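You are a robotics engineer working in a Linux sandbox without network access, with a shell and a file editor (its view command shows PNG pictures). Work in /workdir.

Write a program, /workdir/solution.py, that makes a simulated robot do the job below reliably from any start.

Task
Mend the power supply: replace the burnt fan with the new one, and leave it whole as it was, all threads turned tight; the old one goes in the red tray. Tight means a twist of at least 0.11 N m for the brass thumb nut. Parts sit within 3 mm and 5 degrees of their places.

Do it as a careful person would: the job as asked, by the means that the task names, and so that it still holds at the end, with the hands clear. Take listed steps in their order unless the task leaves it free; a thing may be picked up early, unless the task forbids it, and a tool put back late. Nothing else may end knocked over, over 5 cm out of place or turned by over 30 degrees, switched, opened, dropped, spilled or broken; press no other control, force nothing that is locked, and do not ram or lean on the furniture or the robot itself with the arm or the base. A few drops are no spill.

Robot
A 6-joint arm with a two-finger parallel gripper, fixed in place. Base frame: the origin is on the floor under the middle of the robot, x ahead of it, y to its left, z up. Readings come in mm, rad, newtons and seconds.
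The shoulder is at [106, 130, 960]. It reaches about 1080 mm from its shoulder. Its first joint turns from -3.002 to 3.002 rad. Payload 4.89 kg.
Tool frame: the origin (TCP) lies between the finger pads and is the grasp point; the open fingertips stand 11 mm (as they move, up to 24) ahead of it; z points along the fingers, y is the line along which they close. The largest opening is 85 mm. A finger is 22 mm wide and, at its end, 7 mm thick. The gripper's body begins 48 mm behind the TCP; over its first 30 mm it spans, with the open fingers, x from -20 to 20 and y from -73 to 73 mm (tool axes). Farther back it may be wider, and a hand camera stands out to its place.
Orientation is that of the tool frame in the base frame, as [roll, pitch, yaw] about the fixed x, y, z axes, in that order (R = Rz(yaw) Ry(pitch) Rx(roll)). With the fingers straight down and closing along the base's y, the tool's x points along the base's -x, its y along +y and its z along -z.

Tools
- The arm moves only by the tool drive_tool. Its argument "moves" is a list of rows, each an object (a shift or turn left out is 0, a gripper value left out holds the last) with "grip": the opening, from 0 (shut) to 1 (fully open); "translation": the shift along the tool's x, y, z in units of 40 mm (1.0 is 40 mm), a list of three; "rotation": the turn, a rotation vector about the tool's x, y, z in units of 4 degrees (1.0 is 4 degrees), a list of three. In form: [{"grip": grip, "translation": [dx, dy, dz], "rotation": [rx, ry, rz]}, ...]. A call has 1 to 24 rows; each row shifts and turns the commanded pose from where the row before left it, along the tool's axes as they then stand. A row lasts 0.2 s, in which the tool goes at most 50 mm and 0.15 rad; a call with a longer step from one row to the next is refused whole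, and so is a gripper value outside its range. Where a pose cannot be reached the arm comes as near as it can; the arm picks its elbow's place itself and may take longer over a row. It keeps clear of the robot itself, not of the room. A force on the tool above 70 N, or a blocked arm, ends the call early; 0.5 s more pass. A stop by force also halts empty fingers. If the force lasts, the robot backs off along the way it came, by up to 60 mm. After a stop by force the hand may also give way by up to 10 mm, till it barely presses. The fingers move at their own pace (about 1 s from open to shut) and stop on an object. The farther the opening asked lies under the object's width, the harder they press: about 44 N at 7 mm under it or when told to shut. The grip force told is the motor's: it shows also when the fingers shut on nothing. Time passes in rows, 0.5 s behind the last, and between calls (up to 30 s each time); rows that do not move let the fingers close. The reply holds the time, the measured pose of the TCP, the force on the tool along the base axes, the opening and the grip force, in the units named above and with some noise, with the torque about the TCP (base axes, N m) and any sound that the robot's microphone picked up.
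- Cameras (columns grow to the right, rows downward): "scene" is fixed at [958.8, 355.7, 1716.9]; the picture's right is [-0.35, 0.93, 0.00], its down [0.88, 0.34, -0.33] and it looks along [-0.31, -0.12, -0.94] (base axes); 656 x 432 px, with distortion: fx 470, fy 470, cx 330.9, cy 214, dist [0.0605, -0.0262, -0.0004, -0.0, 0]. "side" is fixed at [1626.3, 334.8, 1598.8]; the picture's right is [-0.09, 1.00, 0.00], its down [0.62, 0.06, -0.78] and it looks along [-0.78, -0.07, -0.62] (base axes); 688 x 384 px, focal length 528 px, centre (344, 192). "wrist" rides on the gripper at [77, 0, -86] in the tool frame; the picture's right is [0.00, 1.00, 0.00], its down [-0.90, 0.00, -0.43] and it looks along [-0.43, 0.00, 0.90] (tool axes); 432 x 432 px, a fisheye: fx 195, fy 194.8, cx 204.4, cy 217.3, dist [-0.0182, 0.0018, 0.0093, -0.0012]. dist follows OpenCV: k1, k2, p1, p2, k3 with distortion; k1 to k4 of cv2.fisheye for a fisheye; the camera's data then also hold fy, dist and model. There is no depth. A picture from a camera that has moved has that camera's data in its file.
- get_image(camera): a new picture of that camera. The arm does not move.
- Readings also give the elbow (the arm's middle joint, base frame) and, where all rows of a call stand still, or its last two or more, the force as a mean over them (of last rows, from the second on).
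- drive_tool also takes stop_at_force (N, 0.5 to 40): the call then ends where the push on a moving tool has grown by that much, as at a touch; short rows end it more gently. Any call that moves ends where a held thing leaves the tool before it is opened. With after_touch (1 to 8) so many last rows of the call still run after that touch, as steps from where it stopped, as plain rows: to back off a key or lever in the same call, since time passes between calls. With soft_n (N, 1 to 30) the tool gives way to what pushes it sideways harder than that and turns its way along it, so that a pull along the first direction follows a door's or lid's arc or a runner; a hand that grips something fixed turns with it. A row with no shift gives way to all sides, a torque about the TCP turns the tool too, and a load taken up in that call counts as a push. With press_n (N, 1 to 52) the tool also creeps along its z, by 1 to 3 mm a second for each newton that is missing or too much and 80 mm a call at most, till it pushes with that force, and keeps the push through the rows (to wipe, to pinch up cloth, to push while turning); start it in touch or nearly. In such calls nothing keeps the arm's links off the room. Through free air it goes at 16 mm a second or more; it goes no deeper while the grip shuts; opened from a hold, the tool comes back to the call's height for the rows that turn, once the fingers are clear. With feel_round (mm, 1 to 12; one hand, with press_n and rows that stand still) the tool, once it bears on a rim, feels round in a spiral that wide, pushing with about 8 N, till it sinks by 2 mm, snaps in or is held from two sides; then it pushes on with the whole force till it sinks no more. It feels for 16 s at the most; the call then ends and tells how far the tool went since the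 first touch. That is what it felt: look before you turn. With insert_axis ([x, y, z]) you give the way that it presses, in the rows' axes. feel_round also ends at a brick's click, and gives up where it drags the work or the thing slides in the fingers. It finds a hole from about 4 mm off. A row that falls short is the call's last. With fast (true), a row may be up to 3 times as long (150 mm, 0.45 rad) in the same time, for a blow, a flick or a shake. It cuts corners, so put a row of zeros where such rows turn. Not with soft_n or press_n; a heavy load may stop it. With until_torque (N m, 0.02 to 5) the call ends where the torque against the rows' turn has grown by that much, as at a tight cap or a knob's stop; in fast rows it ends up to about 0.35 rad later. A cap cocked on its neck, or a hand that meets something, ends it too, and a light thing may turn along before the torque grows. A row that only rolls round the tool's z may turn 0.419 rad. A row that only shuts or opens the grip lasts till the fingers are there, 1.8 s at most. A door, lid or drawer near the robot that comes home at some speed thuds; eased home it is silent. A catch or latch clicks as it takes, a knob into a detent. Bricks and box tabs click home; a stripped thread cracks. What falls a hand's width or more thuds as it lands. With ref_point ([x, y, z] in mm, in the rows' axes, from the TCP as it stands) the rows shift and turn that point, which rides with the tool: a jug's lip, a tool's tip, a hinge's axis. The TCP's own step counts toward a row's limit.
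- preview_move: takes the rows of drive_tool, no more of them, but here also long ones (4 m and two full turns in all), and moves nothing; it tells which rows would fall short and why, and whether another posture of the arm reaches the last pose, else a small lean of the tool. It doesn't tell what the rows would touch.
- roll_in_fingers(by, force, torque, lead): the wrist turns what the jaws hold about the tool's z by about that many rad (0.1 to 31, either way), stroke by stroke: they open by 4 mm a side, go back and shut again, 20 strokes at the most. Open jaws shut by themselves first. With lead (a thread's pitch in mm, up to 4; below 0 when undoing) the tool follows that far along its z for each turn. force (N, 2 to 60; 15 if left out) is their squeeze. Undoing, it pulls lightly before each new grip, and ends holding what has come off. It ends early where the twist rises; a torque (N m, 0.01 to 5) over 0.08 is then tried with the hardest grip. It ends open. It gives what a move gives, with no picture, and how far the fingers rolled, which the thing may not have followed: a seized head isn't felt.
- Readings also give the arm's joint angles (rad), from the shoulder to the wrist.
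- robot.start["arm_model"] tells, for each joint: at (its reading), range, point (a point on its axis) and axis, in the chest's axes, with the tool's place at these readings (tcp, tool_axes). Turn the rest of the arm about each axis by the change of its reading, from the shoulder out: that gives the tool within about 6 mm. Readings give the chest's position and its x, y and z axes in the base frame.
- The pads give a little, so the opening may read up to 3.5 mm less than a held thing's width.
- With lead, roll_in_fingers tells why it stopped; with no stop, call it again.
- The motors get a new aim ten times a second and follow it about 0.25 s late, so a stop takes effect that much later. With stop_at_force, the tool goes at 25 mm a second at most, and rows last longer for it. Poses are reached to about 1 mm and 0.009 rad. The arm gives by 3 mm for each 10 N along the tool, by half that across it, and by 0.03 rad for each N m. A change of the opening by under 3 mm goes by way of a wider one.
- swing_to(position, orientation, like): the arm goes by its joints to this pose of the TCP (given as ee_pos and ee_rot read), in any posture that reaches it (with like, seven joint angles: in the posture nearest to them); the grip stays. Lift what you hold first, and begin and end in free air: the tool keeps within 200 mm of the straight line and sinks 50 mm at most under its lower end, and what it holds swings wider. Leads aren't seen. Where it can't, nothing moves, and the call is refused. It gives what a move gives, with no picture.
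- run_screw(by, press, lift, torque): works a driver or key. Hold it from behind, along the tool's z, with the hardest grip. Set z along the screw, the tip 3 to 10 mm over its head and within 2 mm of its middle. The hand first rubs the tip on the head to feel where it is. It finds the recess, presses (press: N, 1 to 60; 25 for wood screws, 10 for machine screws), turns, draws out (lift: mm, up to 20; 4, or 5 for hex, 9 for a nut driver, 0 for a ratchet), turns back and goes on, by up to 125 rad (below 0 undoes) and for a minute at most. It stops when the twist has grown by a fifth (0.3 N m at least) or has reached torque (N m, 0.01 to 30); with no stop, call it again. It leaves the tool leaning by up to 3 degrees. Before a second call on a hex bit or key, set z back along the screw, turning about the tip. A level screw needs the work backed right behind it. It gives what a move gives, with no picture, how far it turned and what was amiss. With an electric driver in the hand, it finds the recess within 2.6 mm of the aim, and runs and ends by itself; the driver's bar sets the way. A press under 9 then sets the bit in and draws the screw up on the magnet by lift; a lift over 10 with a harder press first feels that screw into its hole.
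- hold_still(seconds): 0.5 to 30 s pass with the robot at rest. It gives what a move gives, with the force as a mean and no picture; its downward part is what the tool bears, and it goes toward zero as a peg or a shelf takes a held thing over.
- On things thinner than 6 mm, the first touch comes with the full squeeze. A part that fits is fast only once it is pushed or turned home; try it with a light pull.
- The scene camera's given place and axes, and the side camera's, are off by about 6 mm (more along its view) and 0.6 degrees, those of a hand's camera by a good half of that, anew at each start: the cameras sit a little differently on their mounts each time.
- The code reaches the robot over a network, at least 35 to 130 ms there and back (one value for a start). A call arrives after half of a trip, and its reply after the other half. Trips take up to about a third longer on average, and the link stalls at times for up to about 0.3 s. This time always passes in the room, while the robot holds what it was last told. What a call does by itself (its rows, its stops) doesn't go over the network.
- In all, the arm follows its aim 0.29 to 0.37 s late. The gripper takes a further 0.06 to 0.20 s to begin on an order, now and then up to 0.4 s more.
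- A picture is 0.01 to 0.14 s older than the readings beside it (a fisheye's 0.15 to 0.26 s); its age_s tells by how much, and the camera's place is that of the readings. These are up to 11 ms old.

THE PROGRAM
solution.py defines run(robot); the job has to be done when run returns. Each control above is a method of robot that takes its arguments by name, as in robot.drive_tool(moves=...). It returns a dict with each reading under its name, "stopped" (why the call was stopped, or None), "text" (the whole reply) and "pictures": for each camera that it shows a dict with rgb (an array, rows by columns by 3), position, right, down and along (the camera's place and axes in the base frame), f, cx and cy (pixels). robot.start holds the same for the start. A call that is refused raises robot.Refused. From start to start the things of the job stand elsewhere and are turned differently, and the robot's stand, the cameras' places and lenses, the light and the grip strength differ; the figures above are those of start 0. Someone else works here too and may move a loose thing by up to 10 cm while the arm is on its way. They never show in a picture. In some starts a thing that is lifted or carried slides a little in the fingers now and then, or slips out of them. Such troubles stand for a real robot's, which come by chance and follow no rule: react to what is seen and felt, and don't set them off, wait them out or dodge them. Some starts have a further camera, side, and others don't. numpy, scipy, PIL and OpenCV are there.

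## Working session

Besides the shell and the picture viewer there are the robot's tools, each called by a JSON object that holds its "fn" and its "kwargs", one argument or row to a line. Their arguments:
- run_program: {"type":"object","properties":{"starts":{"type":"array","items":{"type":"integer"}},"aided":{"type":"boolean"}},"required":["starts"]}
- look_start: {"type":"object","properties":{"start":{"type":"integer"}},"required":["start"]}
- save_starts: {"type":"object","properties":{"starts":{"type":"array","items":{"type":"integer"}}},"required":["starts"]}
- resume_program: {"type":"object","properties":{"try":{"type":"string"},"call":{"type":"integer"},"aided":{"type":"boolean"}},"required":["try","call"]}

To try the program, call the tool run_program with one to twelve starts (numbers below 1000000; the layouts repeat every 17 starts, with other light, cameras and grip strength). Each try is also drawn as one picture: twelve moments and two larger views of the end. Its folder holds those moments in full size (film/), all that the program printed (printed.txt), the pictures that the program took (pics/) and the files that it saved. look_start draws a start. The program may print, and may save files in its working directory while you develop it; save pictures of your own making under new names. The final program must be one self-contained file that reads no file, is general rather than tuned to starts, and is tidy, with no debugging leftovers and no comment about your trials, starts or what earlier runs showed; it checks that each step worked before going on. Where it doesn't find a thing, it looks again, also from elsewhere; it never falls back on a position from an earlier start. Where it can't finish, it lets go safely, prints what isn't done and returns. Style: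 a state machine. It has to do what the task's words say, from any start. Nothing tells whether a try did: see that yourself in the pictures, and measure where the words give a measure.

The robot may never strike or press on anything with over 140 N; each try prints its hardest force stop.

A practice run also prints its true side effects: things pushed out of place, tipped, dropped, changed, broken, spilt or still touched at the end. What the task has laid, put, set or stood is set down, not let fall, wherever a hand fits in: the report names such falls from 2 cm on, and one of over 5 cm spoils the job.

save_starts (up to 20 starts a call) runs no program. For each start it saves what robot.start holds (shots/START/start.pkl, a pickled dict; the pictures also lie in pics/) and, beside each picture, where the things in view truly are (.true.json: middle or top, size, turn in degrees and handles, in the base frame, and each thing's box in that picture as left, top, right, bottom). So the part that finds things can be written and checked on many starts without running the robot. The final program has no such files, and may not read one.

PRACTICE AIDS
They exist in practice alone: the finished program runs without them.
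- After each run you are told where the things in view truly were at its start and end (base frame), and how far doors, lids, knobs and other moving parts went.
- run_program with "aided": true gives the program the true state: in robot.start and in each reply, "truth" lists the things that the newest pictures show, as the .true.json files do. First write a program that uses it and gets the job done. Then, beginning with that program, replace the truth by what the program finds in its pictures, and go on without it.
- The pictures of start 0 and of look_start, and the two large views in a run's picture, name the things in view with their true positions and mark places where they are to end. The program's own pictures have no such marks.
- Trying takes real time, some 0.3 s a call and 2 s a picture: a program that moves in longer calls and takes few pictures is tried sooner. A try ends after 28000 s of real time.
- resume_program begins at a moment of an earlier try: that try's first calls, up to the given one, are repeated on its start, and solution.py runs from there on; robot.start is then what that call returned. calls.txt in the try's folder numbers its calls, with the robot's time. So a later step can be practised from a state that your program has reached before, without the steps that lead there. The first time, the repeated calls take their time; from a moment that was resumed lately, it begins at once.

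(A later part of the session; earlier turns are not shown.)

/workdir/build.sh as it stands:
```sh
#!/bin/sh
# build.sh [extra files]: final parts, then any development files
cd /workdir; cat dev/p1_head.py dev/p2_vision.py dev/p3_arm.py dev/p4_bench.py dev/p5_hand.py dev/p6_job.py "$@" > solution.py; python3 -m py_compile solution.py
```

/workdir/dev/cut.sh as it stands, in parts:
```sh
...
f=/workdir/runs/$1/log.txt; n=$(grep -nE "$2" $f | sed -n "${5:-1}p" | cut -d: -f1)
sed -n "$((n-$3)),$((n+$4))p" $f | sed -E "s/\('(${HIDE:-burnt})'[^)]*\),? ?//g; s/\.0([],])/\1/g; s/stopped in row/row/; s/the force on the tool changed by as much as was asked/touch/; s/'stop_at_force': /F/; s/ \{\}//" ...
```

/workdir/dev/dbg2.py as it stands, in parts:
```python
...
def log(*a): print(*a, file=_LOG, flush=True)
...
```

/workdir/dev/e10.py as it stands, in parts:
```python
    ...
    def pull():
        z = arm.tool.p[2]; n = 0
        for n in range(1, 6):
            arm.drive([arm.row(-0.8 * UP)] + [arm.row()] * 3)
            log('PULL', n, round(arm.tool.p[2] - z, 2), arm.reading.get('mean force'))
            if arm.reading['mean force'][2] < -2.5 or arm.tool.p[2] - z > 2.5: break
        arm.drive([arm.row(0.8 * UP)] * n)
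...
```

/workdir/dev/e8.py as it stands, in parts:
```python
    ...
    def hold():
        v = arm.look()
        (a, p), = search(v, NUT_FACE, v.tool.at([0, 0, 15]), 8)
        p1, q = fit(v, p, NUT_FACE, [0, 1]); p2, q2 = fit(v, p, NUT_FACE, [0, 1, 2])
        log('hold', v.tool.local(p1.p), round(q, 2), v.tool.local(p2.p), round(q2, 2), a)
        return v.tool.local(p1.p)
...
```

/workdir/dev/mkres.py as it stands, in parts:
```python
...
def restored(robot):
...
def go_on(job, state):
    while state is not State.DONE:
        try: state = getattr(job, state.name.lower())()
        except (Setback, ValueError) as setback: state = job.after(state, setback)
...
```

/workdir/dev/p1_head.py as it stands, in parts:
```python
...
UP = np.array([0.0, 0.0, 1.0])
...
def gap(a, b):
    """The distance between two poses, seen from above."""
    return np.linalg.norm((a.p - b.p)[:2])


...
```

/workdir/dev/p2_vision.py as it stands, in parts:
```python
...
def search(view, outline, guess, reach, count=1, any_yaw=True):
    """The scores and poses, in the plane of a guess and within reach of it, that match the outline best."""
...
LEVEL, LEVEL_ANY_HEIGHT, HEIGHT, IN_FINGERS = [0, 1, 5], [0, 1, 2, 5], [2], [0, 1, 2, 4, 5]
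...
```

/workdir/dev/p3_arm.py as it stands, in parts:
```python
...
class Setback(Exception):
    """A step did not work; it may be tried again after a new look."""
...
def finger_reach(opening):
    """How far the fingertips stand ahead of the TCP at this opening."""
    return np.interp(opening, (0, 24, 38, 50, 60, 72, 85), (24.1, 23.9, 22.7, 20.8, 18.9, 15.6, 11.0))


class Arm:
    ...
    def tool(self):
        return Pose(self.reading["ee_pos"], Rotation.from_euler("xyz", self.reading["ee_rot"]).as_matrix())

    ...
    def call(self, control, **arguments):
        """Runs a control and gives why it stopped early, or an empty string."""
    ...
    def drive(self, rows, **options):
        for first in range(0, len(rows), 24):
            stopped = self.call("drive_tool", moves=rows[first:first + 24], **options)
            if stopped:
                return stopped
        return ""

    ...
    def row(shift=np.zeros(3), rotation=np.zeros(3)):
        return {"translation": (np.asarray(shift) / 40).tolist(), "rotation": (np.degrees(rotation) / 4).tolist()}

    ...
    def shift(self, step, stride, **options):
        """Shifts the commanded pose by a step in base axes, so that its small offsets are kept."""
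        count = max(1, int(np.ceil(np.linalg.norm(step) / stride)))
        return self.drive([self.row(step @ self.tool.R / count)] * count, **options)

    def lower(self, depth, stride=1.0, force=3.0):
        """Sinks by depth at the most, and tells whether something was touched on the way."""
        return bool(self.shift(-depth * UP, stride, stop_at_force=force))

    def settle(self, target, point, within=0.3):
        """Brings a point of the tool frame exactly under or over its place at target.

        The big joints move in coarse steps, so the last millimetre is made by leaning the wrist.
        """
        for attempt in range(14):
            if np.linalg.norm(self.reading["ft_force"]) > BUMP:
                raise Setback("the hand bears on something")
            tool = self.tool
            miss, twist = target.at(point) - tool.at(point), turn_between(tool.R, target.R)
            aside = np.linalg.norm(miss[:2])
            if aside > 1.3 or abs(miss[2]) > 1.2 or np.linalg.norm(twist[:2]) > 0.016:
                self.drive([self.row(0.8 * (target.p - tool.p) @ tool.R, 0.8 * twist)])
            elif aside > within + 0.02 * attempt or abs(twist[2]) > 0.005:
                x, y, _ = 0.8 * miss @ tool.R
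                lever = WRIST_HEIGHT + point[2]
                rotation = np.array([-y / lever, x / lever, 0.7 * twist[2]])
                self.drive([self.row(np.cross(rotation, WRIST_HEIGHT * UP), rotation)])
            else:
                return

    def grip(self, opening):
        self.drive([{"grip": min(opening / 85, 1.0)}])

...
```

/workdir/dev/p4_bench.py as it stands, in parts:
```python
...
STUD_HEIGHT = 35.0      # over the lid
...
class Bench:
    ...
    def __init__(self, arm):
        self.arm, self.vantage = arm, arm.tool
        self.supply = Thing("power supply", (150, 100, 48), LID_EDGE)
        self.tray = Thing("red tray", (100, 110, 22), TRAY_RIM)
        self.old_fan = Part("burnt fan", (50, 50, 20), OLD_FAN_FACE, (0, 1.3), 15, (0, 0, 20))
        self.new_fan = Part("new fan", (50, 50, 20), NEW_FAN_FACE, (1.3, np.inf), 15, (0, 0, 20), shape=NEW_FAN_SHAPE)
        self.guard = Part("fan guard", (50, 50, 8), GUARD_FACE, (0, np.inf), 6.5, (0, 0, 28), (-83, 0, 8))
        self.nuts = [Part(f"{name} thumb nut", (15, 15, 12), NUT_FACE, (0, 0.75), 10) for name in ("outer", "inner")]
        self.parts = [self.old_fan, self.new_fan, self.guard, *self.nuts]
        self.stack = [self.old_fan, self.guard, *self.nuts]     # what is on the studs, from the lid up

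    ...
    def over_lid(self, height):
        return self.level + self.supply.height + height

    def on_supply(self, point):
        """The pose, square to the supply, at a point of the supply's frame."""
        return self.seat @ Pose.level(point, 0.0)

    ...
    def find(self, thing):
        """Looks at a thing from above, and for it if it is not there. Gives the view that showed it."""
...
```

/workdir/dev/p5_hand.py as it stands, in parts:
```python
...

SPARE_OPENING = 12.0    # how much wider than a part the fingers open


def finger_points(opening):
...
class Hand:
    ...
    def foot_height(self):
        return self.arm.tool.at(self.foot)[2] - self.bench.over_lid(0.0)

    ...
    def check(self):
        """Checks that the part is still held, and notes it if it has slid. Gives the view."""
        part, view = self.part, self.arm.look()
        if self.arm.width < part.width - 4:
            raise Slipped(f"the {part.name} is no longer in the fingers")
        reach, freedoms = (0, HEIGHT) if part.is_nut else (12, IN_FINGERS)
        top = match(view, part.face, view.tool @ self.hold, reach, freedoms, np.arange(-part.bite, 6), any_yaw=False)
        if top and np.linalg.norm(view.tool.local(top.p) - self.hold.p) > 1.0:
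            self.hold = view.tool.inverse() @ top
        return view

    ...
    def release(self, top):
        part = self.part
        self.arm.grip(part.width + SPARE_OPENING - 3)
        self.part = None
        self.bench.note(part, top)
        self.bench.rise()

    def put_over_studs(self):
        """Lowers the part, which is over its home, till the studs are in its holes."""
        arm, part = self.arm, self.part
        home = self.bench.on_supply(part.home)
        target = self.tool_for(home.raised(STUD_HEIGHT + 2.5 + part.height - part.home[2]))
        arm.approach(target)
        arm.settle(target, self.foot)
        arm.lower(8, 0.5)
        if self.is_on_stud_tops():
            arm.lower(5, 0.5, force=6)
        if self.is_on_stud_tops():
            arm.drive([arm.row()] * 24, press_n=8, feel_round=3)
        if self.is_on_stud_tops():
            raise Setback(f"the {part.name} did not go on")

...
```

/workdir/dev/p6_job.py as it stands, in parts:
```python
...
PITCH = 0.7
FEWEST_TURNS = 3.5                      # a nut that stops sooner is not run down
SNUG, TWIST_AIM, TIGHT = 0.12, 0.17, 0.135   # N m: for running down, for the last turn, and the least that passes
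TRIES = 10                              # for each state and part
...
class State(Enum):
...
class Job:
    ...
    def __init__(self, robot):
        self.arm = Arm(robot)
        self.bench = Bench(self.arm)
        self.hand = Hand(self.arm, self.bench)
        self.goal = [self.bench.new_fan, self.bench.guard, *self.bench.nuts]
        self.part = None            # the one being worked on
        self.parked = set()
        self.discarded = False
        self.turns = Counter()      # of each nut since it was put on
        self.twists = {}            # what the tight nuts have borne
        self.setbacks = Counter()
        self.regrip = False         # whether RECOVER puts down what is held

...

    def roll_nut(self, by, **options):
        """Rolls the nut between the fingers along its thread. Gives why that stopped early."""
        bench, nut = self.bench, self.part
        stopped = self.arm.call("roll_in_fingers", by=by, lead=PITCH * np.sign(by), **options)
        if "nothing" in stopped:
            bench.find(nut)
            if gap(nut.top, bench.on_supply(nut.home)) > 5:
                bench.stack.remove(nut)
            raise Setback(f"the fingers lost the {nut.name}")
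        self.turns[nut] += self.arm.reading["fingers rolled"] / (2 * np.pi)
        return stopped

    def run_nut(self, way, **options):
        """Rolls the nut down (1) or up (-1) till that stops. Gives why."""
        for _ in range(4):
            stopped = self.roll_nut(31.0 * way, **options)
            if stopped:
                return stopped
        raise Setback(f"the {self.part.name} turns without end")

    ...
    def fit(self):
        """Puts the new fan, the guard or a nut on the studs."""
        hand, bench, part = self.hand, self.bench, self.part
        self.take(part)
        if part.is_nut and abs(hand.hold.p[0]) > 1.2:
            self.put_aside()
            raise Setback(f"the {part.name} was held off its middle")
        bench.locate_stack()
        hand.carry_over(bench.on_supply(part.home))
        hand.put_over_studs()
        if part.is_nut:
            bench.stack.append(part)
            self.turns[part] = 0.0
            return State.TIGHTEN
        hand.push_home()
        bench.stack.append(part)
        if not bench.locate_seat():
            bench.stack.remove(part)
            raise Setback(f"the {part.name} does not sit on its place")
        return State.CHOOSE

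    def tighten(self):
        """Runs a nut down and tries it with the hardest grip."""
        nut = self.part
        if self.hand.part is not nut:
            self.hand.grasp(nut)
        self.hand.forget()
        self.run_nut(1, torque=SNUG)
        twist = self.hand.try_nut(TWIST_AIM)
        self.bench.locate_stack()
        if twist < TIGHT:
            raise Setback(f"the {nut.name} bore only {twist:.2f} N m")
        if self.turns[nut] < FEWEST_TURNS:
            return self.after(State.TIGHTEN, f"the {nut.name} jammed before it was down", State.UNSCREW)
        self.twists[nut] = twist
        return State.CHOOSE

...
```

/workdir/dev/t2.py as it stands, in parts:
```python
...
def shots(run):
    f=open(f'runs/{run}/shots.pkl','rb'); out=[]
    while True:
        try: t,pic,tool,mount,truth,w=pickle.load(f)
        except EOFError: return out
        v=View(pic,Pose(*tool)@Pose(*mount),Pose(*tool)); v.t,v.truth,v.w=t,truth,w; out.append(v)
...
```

View /workdir/v/a.png

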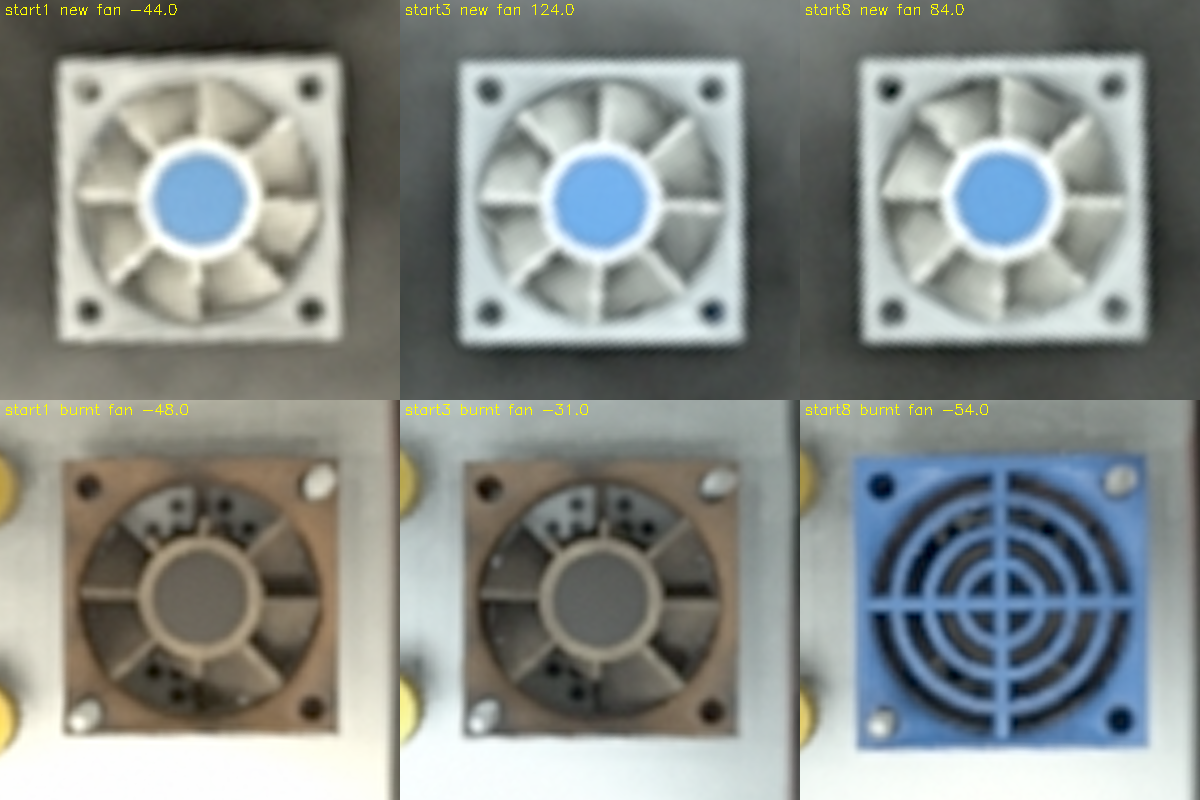

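```bash
cd /workdir; mkdir -p dev/old14; cp dev/p?_*.py dev/old14/; python3 - <<'EOF'
import re
def sub(path, old, new):
    s = open(path).read(); assert s.count(old) == 1, (path, old, s.count(old)); open(path, 'w').write(s.replace(old, new))

sub('dev/p3_arm.py', '''    def settle(self, target, point, within=0.3):''', '''    def bear(self, force, give):
        """Creeps down till the hand presses with that force; for a force below 0, up till it pulls.

        Tells whether it came to that before the hand had gone by give.
        """
        start, step = self.tool.p[2], 0.0
        for _ in range(24):
            self.drive([self.row(step * UP)] + [self.row()] * 3)
            if self.reading["mean force"][2] / force > 1:
                return True
            if abs(self.tool.p[2] - start) > give:
                break
            step = 0.8 * np.sign(force)
        return False

    def settle(self, target, point, within=0.3):''')

sub('dev/p4_bench.py', 'NUT_FACE, (0, 0.75), 10) for name', 'NUT_FACE, (0, 0.75), 8.5) for name')

sub('dev/p5_hand.py', '''        reach, freedoms = (0, HEIGHT) if part.is_nut else (12, IN_FINGERS)
''', '''        reach, freedoms, blur = (0, HEIGHT, 2.0) if part.is_nut else (12, IN_FINGERS, 1.0)
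''')
sub('dev/p5_hand.py', 'self.hold.p) > 1.0:', 'self.hold.p) > blur:')
s = open('dev/p5_hand.py').read()
s = s[:s.index('        arm.lower(8, 0.5)\n')] + '''        goes_on = self.catches_thread if part.is_nut else self.slides_on
        if not goes_on():
            arm.bear(2, 5)
            arm.drive([arm.row()] * 24, press_n=8, feel_round=3)
            if not goes_on():
                raise Setback(f"the {part.name} did not go on")

    def slides_on(self):
        """Lowers a fan or the guard, and tells whether it sinks past the tops of the studs."""
        self.arm.bear(6, self.foot_height() - STUD_HEIGHT + 5)
        return self.foot_height() < STUD_HEIGHT - 4

    def catches_thread(self):
        """Presses a nut on its stud, gives it a first turn, and tells whether it then stands a light pull."""
        arm = self.arm
        if not arm.bear(3, 9):
            return False
        arm.twist(min(0.0, ROLL_LIMIT - FIRST_TURN - arm.roll))
        arm.twist(FIRST_TURN)
        return arm.bear(-2, 1.8)

    def push_home(self):
        """Slides the part down the studs and lets go."""
        arm, part = self.arm, self.part

        def rest():
            return self.foot_height() + part.height - part.home[2]

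        for force in (6, 12):
            arm.lower(rest() - 1, 1.5, force)
            if arm.bear(force, 6) and rest() < 1.5:
                break
        else:
            self.check()
            if rest() > 2.5:
                raise Setback(f"the {part.name} did not come home")
        self.release(self.bench.on_supply(part.home))

    def loosen_grip(self, nut, lift):
        """Opens the fingers round a nut that stands lift over its home, with their tips clear of the guard."""
        arm = self.arm
        if arm.width < nut.width + 5:
            arm.grip(nut.width + 9)
        height = self.bench.over_lid(nut.home[2] + lift) + finger_reach(nut.width) - nut.bite
        arm.shift((height - arm.tool.p[2]) * UP, 2.0)

    def try_nut(self, nut, aim):
        """Turns the nut between the open fingers on in small steps, up to a twist. Gives the twist it bore.

        The hand bears down meanwhile, so that the light supply does not turn along.
        """
        arm, twists = self.arm, [0.0] * 3
        arm.twist(min(0.0, ROLL_LIMIT - FIRST_TURN - arm.roll))
        arm.grip(0)
        if arm.width > nut.width - 3:
            arm.shift(-3 * UP, 1.0)
            while np.mean(twists[-3:]) < aim and len(twists) < 25:
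                arm.twist(0.05)
                twists.append(arm.reading["wrist_torque"][2])
            arm.shift(3 * UP, 1.0)
        arm.grip(nut.width + SPARE_OPENING)
        return max(np.mean(twists[-8:]), aim * (np.mean(twists[-3:]) >= aim))
'''
s = s.replace('''SPARE_OPENING = 12.0    # how much wider than a part the fingers open
''', '''SPARE_OPENING = 12.0    # how much wider than a part the fingers open
STROKE = 1.25           # how far a nut is turned in one grip, at its start and at its end
''').replace('ROLL_LIMIT - FIRST_TURN', 'ROLL_LIMIT - STROKE').replace('FIRST_TURN', 'STROKE')
s = s.replace('''        arm.twist(min(0.0, ROLL_LIMIT - STROKE - arm.roll))
''', '''        arm.wind_back(STROKE)
''')
open('dev/p5_hand.py', 'w').write(s)

sub('dev/p3_arm.py', '''    def lower(self, depth''', '''    def twist(self, angle):
        """Turns the hand about its own axis; above 0 is the way that tightens."""
        count = int(np.ceil(abs(angle) / 0.25))
        self.drive([self.row(rotation=angle / count * UP) for _ in range(count)])

    def wind_back(self, angle):
        """Turns the hand back, if need be, so that the wrist has room for a twist by angle."""
        self.twist(min(0.0, self.model["range"][-1][1] - 0.2 - angle - self.roll))

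    def lower(self, depth''')

p = 'dev/p6_job.py'
sub(p, '''FEWEST_TURNS = 3.5                      # a nut that stops sooner is not run down
''', '''THREAD_TURNS = 6.0                      # from where a nut catches to where it is down
''')
sub(p, '''        self.turns = Counter()      # of each nut since it was put on
''', '''        self.turns = dict.fromkeys(self.bench.nuts, THREAD_TURNS)   # how far each nut is on
''')
s = open(p).read()
a, b = s.index('    def roll_nut('), s.index('    def run_nut(')
s = s[:a] + '''    def follow_nut(self):
        """Sets the open fingers to the height that the nut has on its thread."""
        self.hand.open_round(self.part, PITCH * np.clip(THREAD_TURNS - self.turns[self.part], 0, THREAD_TURNS))

    def roll_nut(self, by, **options):
        """Rolls the nut between the fingers along its thread. Gives why that stopped early."""
        bench, nut = self.bench, self.part
        self.follow_nut()
        stopped = self.arm.call("roll_in_fingers", by=by, lead=PITCH * np.sign(by), **options)
        self.turns[nut] += self.arm.reading["fingers rolled"] / (2 * np.pi)
        if "nothing" in stopped:
            bench.stack.remove(nut)
            bench.find(nut)
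            if gap(nut.top, bench.on_supply(nut.home)) < 5:
                bench.stack.append(nut)
            raise Setback(f"the fingers lost the {nut.name}")
        return stopped

''' + s[b:]
open(p, 'w').write(s)
sub('dev/p5_hand.py', 'def loosen_grip(', 'def open_round(')
sub(p, "            self.turns[part] = 0.0\n", "            self.turns[part] = STROKE / (2 * np.pi)\n")
sub(p, "        twist = self.hand.try_nut(TWIST_AIM)\n", "        self.follow_nut()\n        twist = self.hand.try_nut(nut, TWIST_AIM)\n")
sub(p, "if self.turns[nut] < FEWEST_TURNS:", "if self.turns[nut] < THREAD_TURNS - 0.5:")
EOF
sed -i 's/job.turns.update({by\[k\]: v for k, v in s\[.turns.\].items()})/job.turns.update({by[k]: v for k, v in s["turns"].items()})/' dev/mkres.py
grep -n "turns" dev/p6_job.py dev/dbg2.py | cut -c1-170
cat > /tmp/a.py <<'EOF'
exec(open('dev/t2.py').read())
import glob
for d in sorted(glob.glob('runs/01[34]_start*'),key=lambda s:int(s.split('start')[1])):
    S=shots(d[5:]); out=[]; last={}
    for k,v in enumerate(S):
        for t in v.truth:
            if t['name'] in('new fan','red tray') and 'centre' in t and t['centre'][2]<775:
                c=np.array(t['centre'][:2])
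                if t['name'] in last and np.linalg.norm(c-last[t['name']])>3: out.append(f"{t['name']} t{v.t:.0f} moved {np.linalg.norm(c-last[t['name']]):.0f} tilt {t.get('tilt')}")
                last[t['name']]=c
    if out: print(d[5:],out)
EOF
python3 /tmp/a.py; grep -H "left the tool" runs/01[34]_start*/log.txt | cut -c1-200
```

```text
dev/p6_job.py:40:        self.turns = dict.fromkeys(self.bench.nuts, THREAD_TURNS)   # how far each nut is on
dev/p6_job.py:145:        self.hand.open_round(self.part, PITCH * np.clip(THREAD_TURNS - self.turns[self.part], 0, THREAD_TURNS))
dev/p6_job.py:152:        self.turns[nut] += self.arm.reading["fingers rolled"] / (2 * np.pi)
dev/p6_job.py:167:        raise Setback(f"the {self.part.name} turns without end")
dev/p6_job.py:237:            self.turns[part] = STROKE / (2 * np.pi)
dev/p6_job.py:258:        if self.turns[nut] < THREAD_TURNS - 0.5:
dev/dbg2.py:55:    return dict(time=job.arm.reading['time'], model=job.arm.model, mount=P(job.arm.mount), vantage=P(b.vantage), things={t.name: (P(t.top), t.known, getatt
013_start7 ['new fan t714 moved 4 tilt 0']
014_start15 ['new fan t870 moved 12 tilt 0']
runs/013_start7/log.txt:  . 706.2 drive 20 {'stop_at_force': 8.0} [529.4, 735.7, 871.2] [-3.14, -0.002, -1.88] F [-0.6, 1.1, -0.1] Tz -0.02 w 0.0 31.6 j7 -0.414 stopped in row 20: the held thing left 
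runs/013_start7/log.txt:  . 755.5 drive 18 {} [532.6, 735.0, 947.7] [-3.138, -0.004, -1.878] F [0.3, -0.5, 0.0] Tz 0.02 w 0.2 31.9 j7 -0.417 stopped in row 18: the held thing left the tool heard: thud
runs/014_start1/log.txt:  . 560.9 drive 21 {'stop_at_force': 8.0} [496.7, 602.8, 848.2] [-3.14, -0.007, -2.337] F [-0.4, 0.5, 0.2] Tz 0.0 w 0.1 24.6 j7 -0.04 stopped in row 17: the held thing left the
runs/014_start15/log.txt:  . 866.6 drive 14 {} [540.5, 704.9, 877.8] [3.135, 0.002, -2.551] F [0.2, -0.2, 0.7] Tz -0.01 w 0.1 31.2 j7 0.223 stopped in row 8: the held thing left the tool heard: thud
runs/014_start15/log.txt:  . 1013.1 drive 15 {} [442.4, 787.6, 878.0] [3.138, 0.004, -1.361] F [-0.1, -0.3, 0.1] Tz 0.01 w 0.3 31.6 j7 -0.815 stopped in row 15: the held thing left the tool heard: thu
```

```bash
cd /workdir; python3 - <<'EOF'
def sub(path, old, new):
    s = open(path).read(); assert s.count(old) == 1, (path, old, s.count(old)); open(path, 'w').write(s.replace(old, new))
sub('dev/p5_hand.py', '''        return max(np.mean(twists[-8:]), aim * (np.mean(twists[-3:]) >= aim))
''', '''        twist = np.mean(twists[-3:])
        return twist if twist >= aim else np.mean(twists[-8:])
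''')
EOF
python3 dev/mkres.py 014_start1 889 > dev/res.py
cat > dev/e10.py <<'EOF'
def run(robot):
    job = restored(robot)
    job.bench.stack.pop()
    go_on(job, State.RECOVER)
EOF
./build.sh dev/dbg2.py dev/res.py dev/e10.py
```

```text
888.8 inner thumb nut inner thumb nut ['new fan', 'fan guard', 'outer thumb nut', 'inner thumb nut']
```

{"fn": "resume_program", "kwargs": {
  "try": "014_start1",
  "call": 279,
  "aided": true
}}

```text
start 1: the program ran to its end; ended at 1117 s after 64 calls; force stops 0; side effects: none; picture: runs/017_start1/film.png
truly, at the start (base frame, mm): power supply module middle [717.0, 519.0, 791.0], turned -48.0 degrees; new fan middle [497.0, 603.0, 760.0], turned -44.0 degrees; blue fan guard middle [745.0, 488.0, 822.0], turned -48.0 degrees; brass thumb nut middle [717.0, 490.0, 832.0], turned -48.0 degrees; brass thumb nut middle [773.0, 487.0, 832.0], turned -48.0 degrees; burnt fan middle [745.0, 488.0, 808.0], turned -48.0 degrees; red tray top [855.0, 419.0, 754.0], turned -29.0 degrees
truly, at the end (base frame, mm): power supply module middle [717.0, 518.0, 791.0], turned -49.0 degrees; new fan middle [745.0, 487.0, 808.0], turned -139.0 degrees; blue fan guard middle [745.0, 486.0, 822.0], turned -49.0 degrees; brass thumb nut middle [716.0, 489.0, 832.0], turned 94.0 degrees; brass thumb nut middle [773.0, 484.0, 832.0], turned 86.0 degrees; burnt fan middle [855.0, 416.0, 764.0], turned 62.0 degrees; red tray top [855.0, 419.0, 754.0], turned -29.0 degrees; red tray middle [855.0, 419.0, 761.0], turned -29.0 degrees; soldering station plug middle [997.0, 523.0, 792.0], turned -45.0 degrees; iron cord middle [822.0, 650.0, 755.0]; soldering station cord middle [969.0, 599.0, 765.0]; solder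 reel middle [752.0, 713.0, 761.0], turned 45.0 degrees; soldering iron middle [723.0, 787.0, 789.0], turned 45.0 degrees; station power switch middle [979.0, 747.0, 809.0], turned to -12.0 degrees (shut -12.0, open 12.0); brass wool tip cleaner middle [826.0, 786.0, 763.0], turned -45.0 degrees; temperature dial middle [953.0, 768.0, 774.0], turned to -125.0 degrees (shut -125.0, open 125.0)
truly, parts that move: station power switch turns from -12 (shut) to 12 (open) degrees: -12 at the start, -12 to -12 on the way, -12 at the end; temperature dial turns from -125 (shut) to 125 (open) degrees: -125 at the start, -125 to -125 on the way, -125 at the end
Done; the nuts bore 0.19 and 0.18 N m.
```

```bash
cd /workdir; sed -E "s/\('(burnt|new f|blue )'[^)]*\),? ?//g; s/\.0([],])/\1/g; s/stopped in row/row/; s/the force on the tool changed by as much as was asked/touch/; s/'stop_at_force': /F/; s/ \{\}//" runs/017_start1/log.txt | sed -n 18,66p | cut -c1-180
cat > dev/nuts.py <<'EOF'
"""nuts.py RUN: per nut the rolled angles, tool heights and the twist readings"""
import re, sys, glob
for d in sorted(glob.glob(f'/workdir/runs/{sys.argv[1]}_start*'), key=lambda s: int(s.split('start')[1])):
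    on = False; out = []
    for l in open(d + '/log.txt').read().split('\n'):
        if l.startswith('STATE'):
            if on and out: print(d.split('start')[1], name, f'{tot:.1f}', ' '.join(out))
            on = l.startswith('STATE tighten'); name = l[14:19]; out = []; tot = 1.25
        elif on and l.startswith('  .'):
            m = re.search(r'\[([^\]]*)\] \[[^\]]*\] F \[([^\]]*)\] Tz (\S+) w (\S+) (\S+) j7 (\S+)', l)
            z = float(m.group(1).split(',')[2])
            if 'roll_' in l:
                r = re.search(r'rolled: (\S+)', l); tot += float(r.group(1)); out.append(f"z{z}")
            elif 12 < float(m.group(4)) < 18: out.append(f"{float(m.group(3))*100:.0f}")
EOF
```

```text
    fit NUT_FACE [2] [715.92 489.78 862.34] 131.1 tilt 0.3 share 0.48 tool [-0.08  0.   14.96]
    match NUT_FACE 0 [(0.65, [716, 490, 862]), (0.63, [716, 490, 863])] OK tint 0.15
  . 899.4 drive 4 {F8.0} [718.8, 490.3, 862.1] [3.138, 0.004, 2.297] F [0.3, 0.7, -0.5] Tz 0.01 w 15.3 49.0 j7 1.321  
  . 900.3 drive 1 [718.3, 488.9, 862.2] [-3.136, 0, 2.297] F [0.2, -0.2, -0.6] Tz 0.01 w 15.3 48.7 j7 1.319  
  . 901.1 drive 1 [718.2, 488.9, 862.1] [-3.138, -0.008, 2.288] F [0.3, -0.2, -0.2] Tz 0.04 w 15.3 48.4 j7 1.326  
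  . 902.0 drive 1 [717.6, 488.4, 862.1] [-3.138, -0.009, 2.297] F [0.8, -0.7, -0.2] Tz 0.0 w 15.3 48.9 j7 1.316  
  . 902.9 drive 1 [717.6, 488.4, 861.9] [-3.138, -0.009, 2.297] F [0.5, -0.2, -0.1] Tz -0.01 w 15.3 49.0 j7 1.318  
  . 903.7 drive 1 [717.8, 489.7, 861.7] [-3.138, -0.009, 2.297] F [-0.1, -0.3, -0.8] Tz 0.0 w 15.3 48.7 j7 1.318  
  . 904.6 drive 1 [717.6, 488.4, 861.9] [-3.138, -0.009, 2.288] F [0, -0.3, 1.1] Tz 0.01 w 15.3 48.8 j7 1.326  
  . 905.5 drive 1 [717.9, 489.9, 861.8] [-3.138, -0.009, 2.288] F [0.3, -0.7, -0.3] Tz -0.01 w 15.3 48.5 j7 1.326  
  . 906.3 drive 1 [717.5, 488.6, 861.6] [-3.137, 0, 2.296] F [0.7, -0.6, -0.9] Tz 0.01 w 15.3 48.7 j7 1.319  
  . 907.8 drive 4 [717.5, 488.6, 861.6] [-3.137, 0, 2.296] F [0.4, -0.2, 0] Tz 0.0 w 15.3 48.5 j7 1.319  
  . 909.3 drive 4 [717.5, 488.6, 861.6] [-3.137, 0, 2.296] F [0.6, 0.1, -0.5] Tz 0.01 w 15.3 48.8 j7 1.319  
  . 910.7 drive 4 [717.5, 488.6, 859.6] [-3.137, 0, 2.296] F [-0.7, 0.1, 0] Tz 0.01 w 15.3 48.6 j7 1.319  
  . 912.2 drive 4 [717.5, 488.6, 859.6] [-3.137, 0, 2.296] F [-0.5, -0.1, -1] Tz 0.01 w 15.3 48.8 j7 1.319  
  . 913.6 drive 4 [717.3, 488.8, 858.4] [-3.137, 0, 2.296] F [0.8, 0.9, 0.2] Tz -0.01 w 15.3 48.8 j7 1.319  
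  . 915.1 drive 4 [717.3, 488.8, 858.4] [-3.137, 0, 2.296] F [1.1, 1.1, 1.3] Tz 0.0 w 15.3 48.4 j7 1.319  
  . 916.6 drive 4 [717.3, 488.6, 856.5] [-3.137, 0, 2.296] F [-0.3, -0.2, 0.5] Tz 0.0 w 15.3 49.0 j7 1.319  
  . 918.0 drive 4 [717.3, 488.6, 856.5] [-3.137, 0, 2.296] F [-0.1, 0, 1.5] Tz 0.01 w 15.3 48.7 j7 1.319  
  . 919.5 drive 4 [717.3, 488.6, 856.5] [-3.137, 0, 2.296] F [0, 0, 2.3] Tz 0.02 w 15.3 48.8 j7 1.319  
  . 921.0 drive 4 [717.3, 488.6, 856.5] [-3.137, 0, 2.296] F [-0.8, 0, 4.7] Tz 0.01 w 15.3 48.8 j7 1.319  
  . 922.6 drive 5 [716.9, 488.5, 856.4] [-3.136, 0.004, 1.053] F [-3.7, -3, 5.4] Tz 0.06 w 15.3 49.1 j7 2.562  
  . 924.1 drive 4 [716.9, 488.5, 856.4] [-3.136, 0.005, 1.049] F [-3.8, -2.6, 5.2] Tz 0.05 w 15.3 48.7 j7 2.567  
  . 925.5 drive 4 [716.9, 488.5, 856.4] [-3.136, 0.005, 1.051] F [-3.8, 0.3, 2.6] Tz -0.01 w 15.3 48.7 j7 2.566  
  . 927.0 drive 4 [716.9, 488.5, 856.4] [-3.136, 0.005, 1.051] F [-3.5, 0.3, 0.9] Tz 0.0 w 15.3 49.0 j7 2.566  
  . 928.5 drive 4 [716.9, 488.5, 856.4] [-3.136, 0.004, 1.049] F [-2.2, 3.2, -1.3] Tz 0.0 w 15.3 48.3 j7 2.567  
  . 929.9 drive 4 [716.9, 488.5, 856.4] [-3.136, 0.004, 1.049] F [-0.8, 3.7, -3.2] Tz -0.04 w 15.3 48.2 j7 2.567  
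STATE tighten inner thumb nut 929.9
  . 931.6 drive 1 [716.9, 488.5, 856.4] [-3.138, 0.004, 1.049] F [0.9, 0, -0.3] Tz 0.01 w 24.6 0.1 j7 2.567  
  . 932.5 drive 1 [718.1, 488, 859.3] [-3.138, 0.004, 1.049] F [0.6, -0.8, 0.3] Tz 0.01 w 24.6 0.2 j7 2.566  
  . 994.7 roll_ 0 {'by': 31, 'lead': np.float64(0.7), 'torque': 0.12} [717.1, 488.9, 857.5] [-3.135, -0.014, 1.056] F [1, 0.7, 1.1] Tz -0.02 w 22.9 0.0 j7 2.557  fingers rolled: 15
  . 995.5 drive 1 [716.6, 490, 855.2] [-3.135, -0.014, 1.056] F [0, 0.7, -0.6] Tz 0.04 w 22.9 0.0 j7 2.559  
  . 1056.4 roll_ 0 {'by': 31, 'lead': np.float64(0.7), 'torque': 0.12} [716.3, 488.8, 853.7] [3.135, -0.014, 1.054] F [0.2, 0.5, -0.1] Tz 0.0 w 22.9 0.1 j7 2.564  fingers rolled: 1
  . 1057.4 drive 1 [716.5, 488.7, 852.7] [3.135, -0.014, 1.054] F [-0.4, -0.4, -0.3] Tz 0.02 w 22.9 0.1 j7 2.564  
  . 1093.0 roll_ 0 {'by': 31, 'lead': np.float64(0.7), 'torque': 0.12} [715.7, 488.7, 851.6] [3.133, 0.002, 2.976] F [0.3, -0.4, 0.5] Tz 0.01 w 23.7 0.0 j7 0.641 the twist at the w
  . 1093.8 drive 1 [716.1, 487.9, 853.6] [3.131, 0.004, 2.976] F [0.7, -0.1, 0.3] Tz 0.0 w 23.7 0.1 j7 0.639  
  . 1095.1 drive 1 [716.3, 488.5, 853.8] [3.131, 0.004, 2.976] F [0, 0, 0.2] Tz 0.04 w 15.7 48.7 j7 0.639  
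  . 1096.4 drive 3 [716.3, 488.5, 853.8] [3.131, 0.004, 2.978] F [-0.5, -0.8, 7.8] Tz 0.05 w 15.7 49.1 j7 0.639  
  . 1097.2 drive 1 [716.3, 488.5, 853.8] [3.131, 0.005, 2.93] F [-1, 0.3, 7.4] Tz 0.18 w 15.7 49.1 j7 0.684  
  . 1098.1 drive 1 [716.3, 488.6, 853.8] [3.133, 0.005, 2.88] F [-0.9, -3.7, 8.4] Tz 0.11 w 15.7 49.0 j7 0.737  
  . 1099.0 drive 1 [716.3, 488.5, 853.8] [3.129, 0.002, 2.836] F [-0.4, -0.4, 7.3] Tz 0.18 w 15.7 49.6 j7 0.78  
  . 1099.8 drive 1 [716.3, 488.5, 853.8] [3.13, 0.003, 2.784] F [0, -0.7, 5.2] Tz 0.2 w 15.7 48.0 j7 0.833  
  . 1100.7 drive 1 [716.2, 488.5, 853.8] [3.131, 0.004, 2.733] F [-1.4, 0, 5] Tz 0.15 w 15.7 49.1 j7 0.883  
  . 1102.0 drive 3 [716.3, 488.6, 853.8] [3.133, 0.003, 2.728] F [0, -0.2, 0.9] Tz 0.07 w 15.7 48.3 j7 0.888  
  . 1103.2 drive 1 [716.3, 488.5, 853.8] [3.128, -0.004, 2.728] F [0.4, 0.5, -0.4] Tz 0.01 w 27.7 0.0 j7 0.887  
  . 1104.9 drive 5 {F8.0} [715.4, 488.3, 876.8] [3.128, -0.002, 2.728] F [0.7, -0.4, 0.3] Tz -0.01 w 27.7 0.1 j7 0.887  
  . 1106.7 drive 5 [798.3, 428.1, 878.6] [-3.138, -0.002, 2.292] F [-0.9, -0.7, 0.7] Tz 0.01 w 27.7 0.0 j7 1.218  
  . 1107.6 drive 1 [798.3, 428.1, 878.6] [-3.138, -0.002, 2.292] F [-0.5, -0.2, -0.1] Tz -0.04 w 27.7 0.2 j7 1.216  
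  # shot 3 [('power', [717, 518, 791], -49, 0), ('brass', [716, 489, 832], 94, 0), ('brass', [773, 484, 832], 86, 0), ]
```

```bash
cd /workdir; sed -i 's/+ finger_reach(nut.width) - nut.bite$/+ finger_reach(nut.width) - nut.bite + 1/' dev/p5_hand.py; grep -n "nut.bite" dev/p5_hand.py; ./build.sh dev/dbg2.py
```

```text
178:        height = self.bench.over_lid(nut.home[2] + lift) + finger_reach(nut.width) - nut.bite + 1
```

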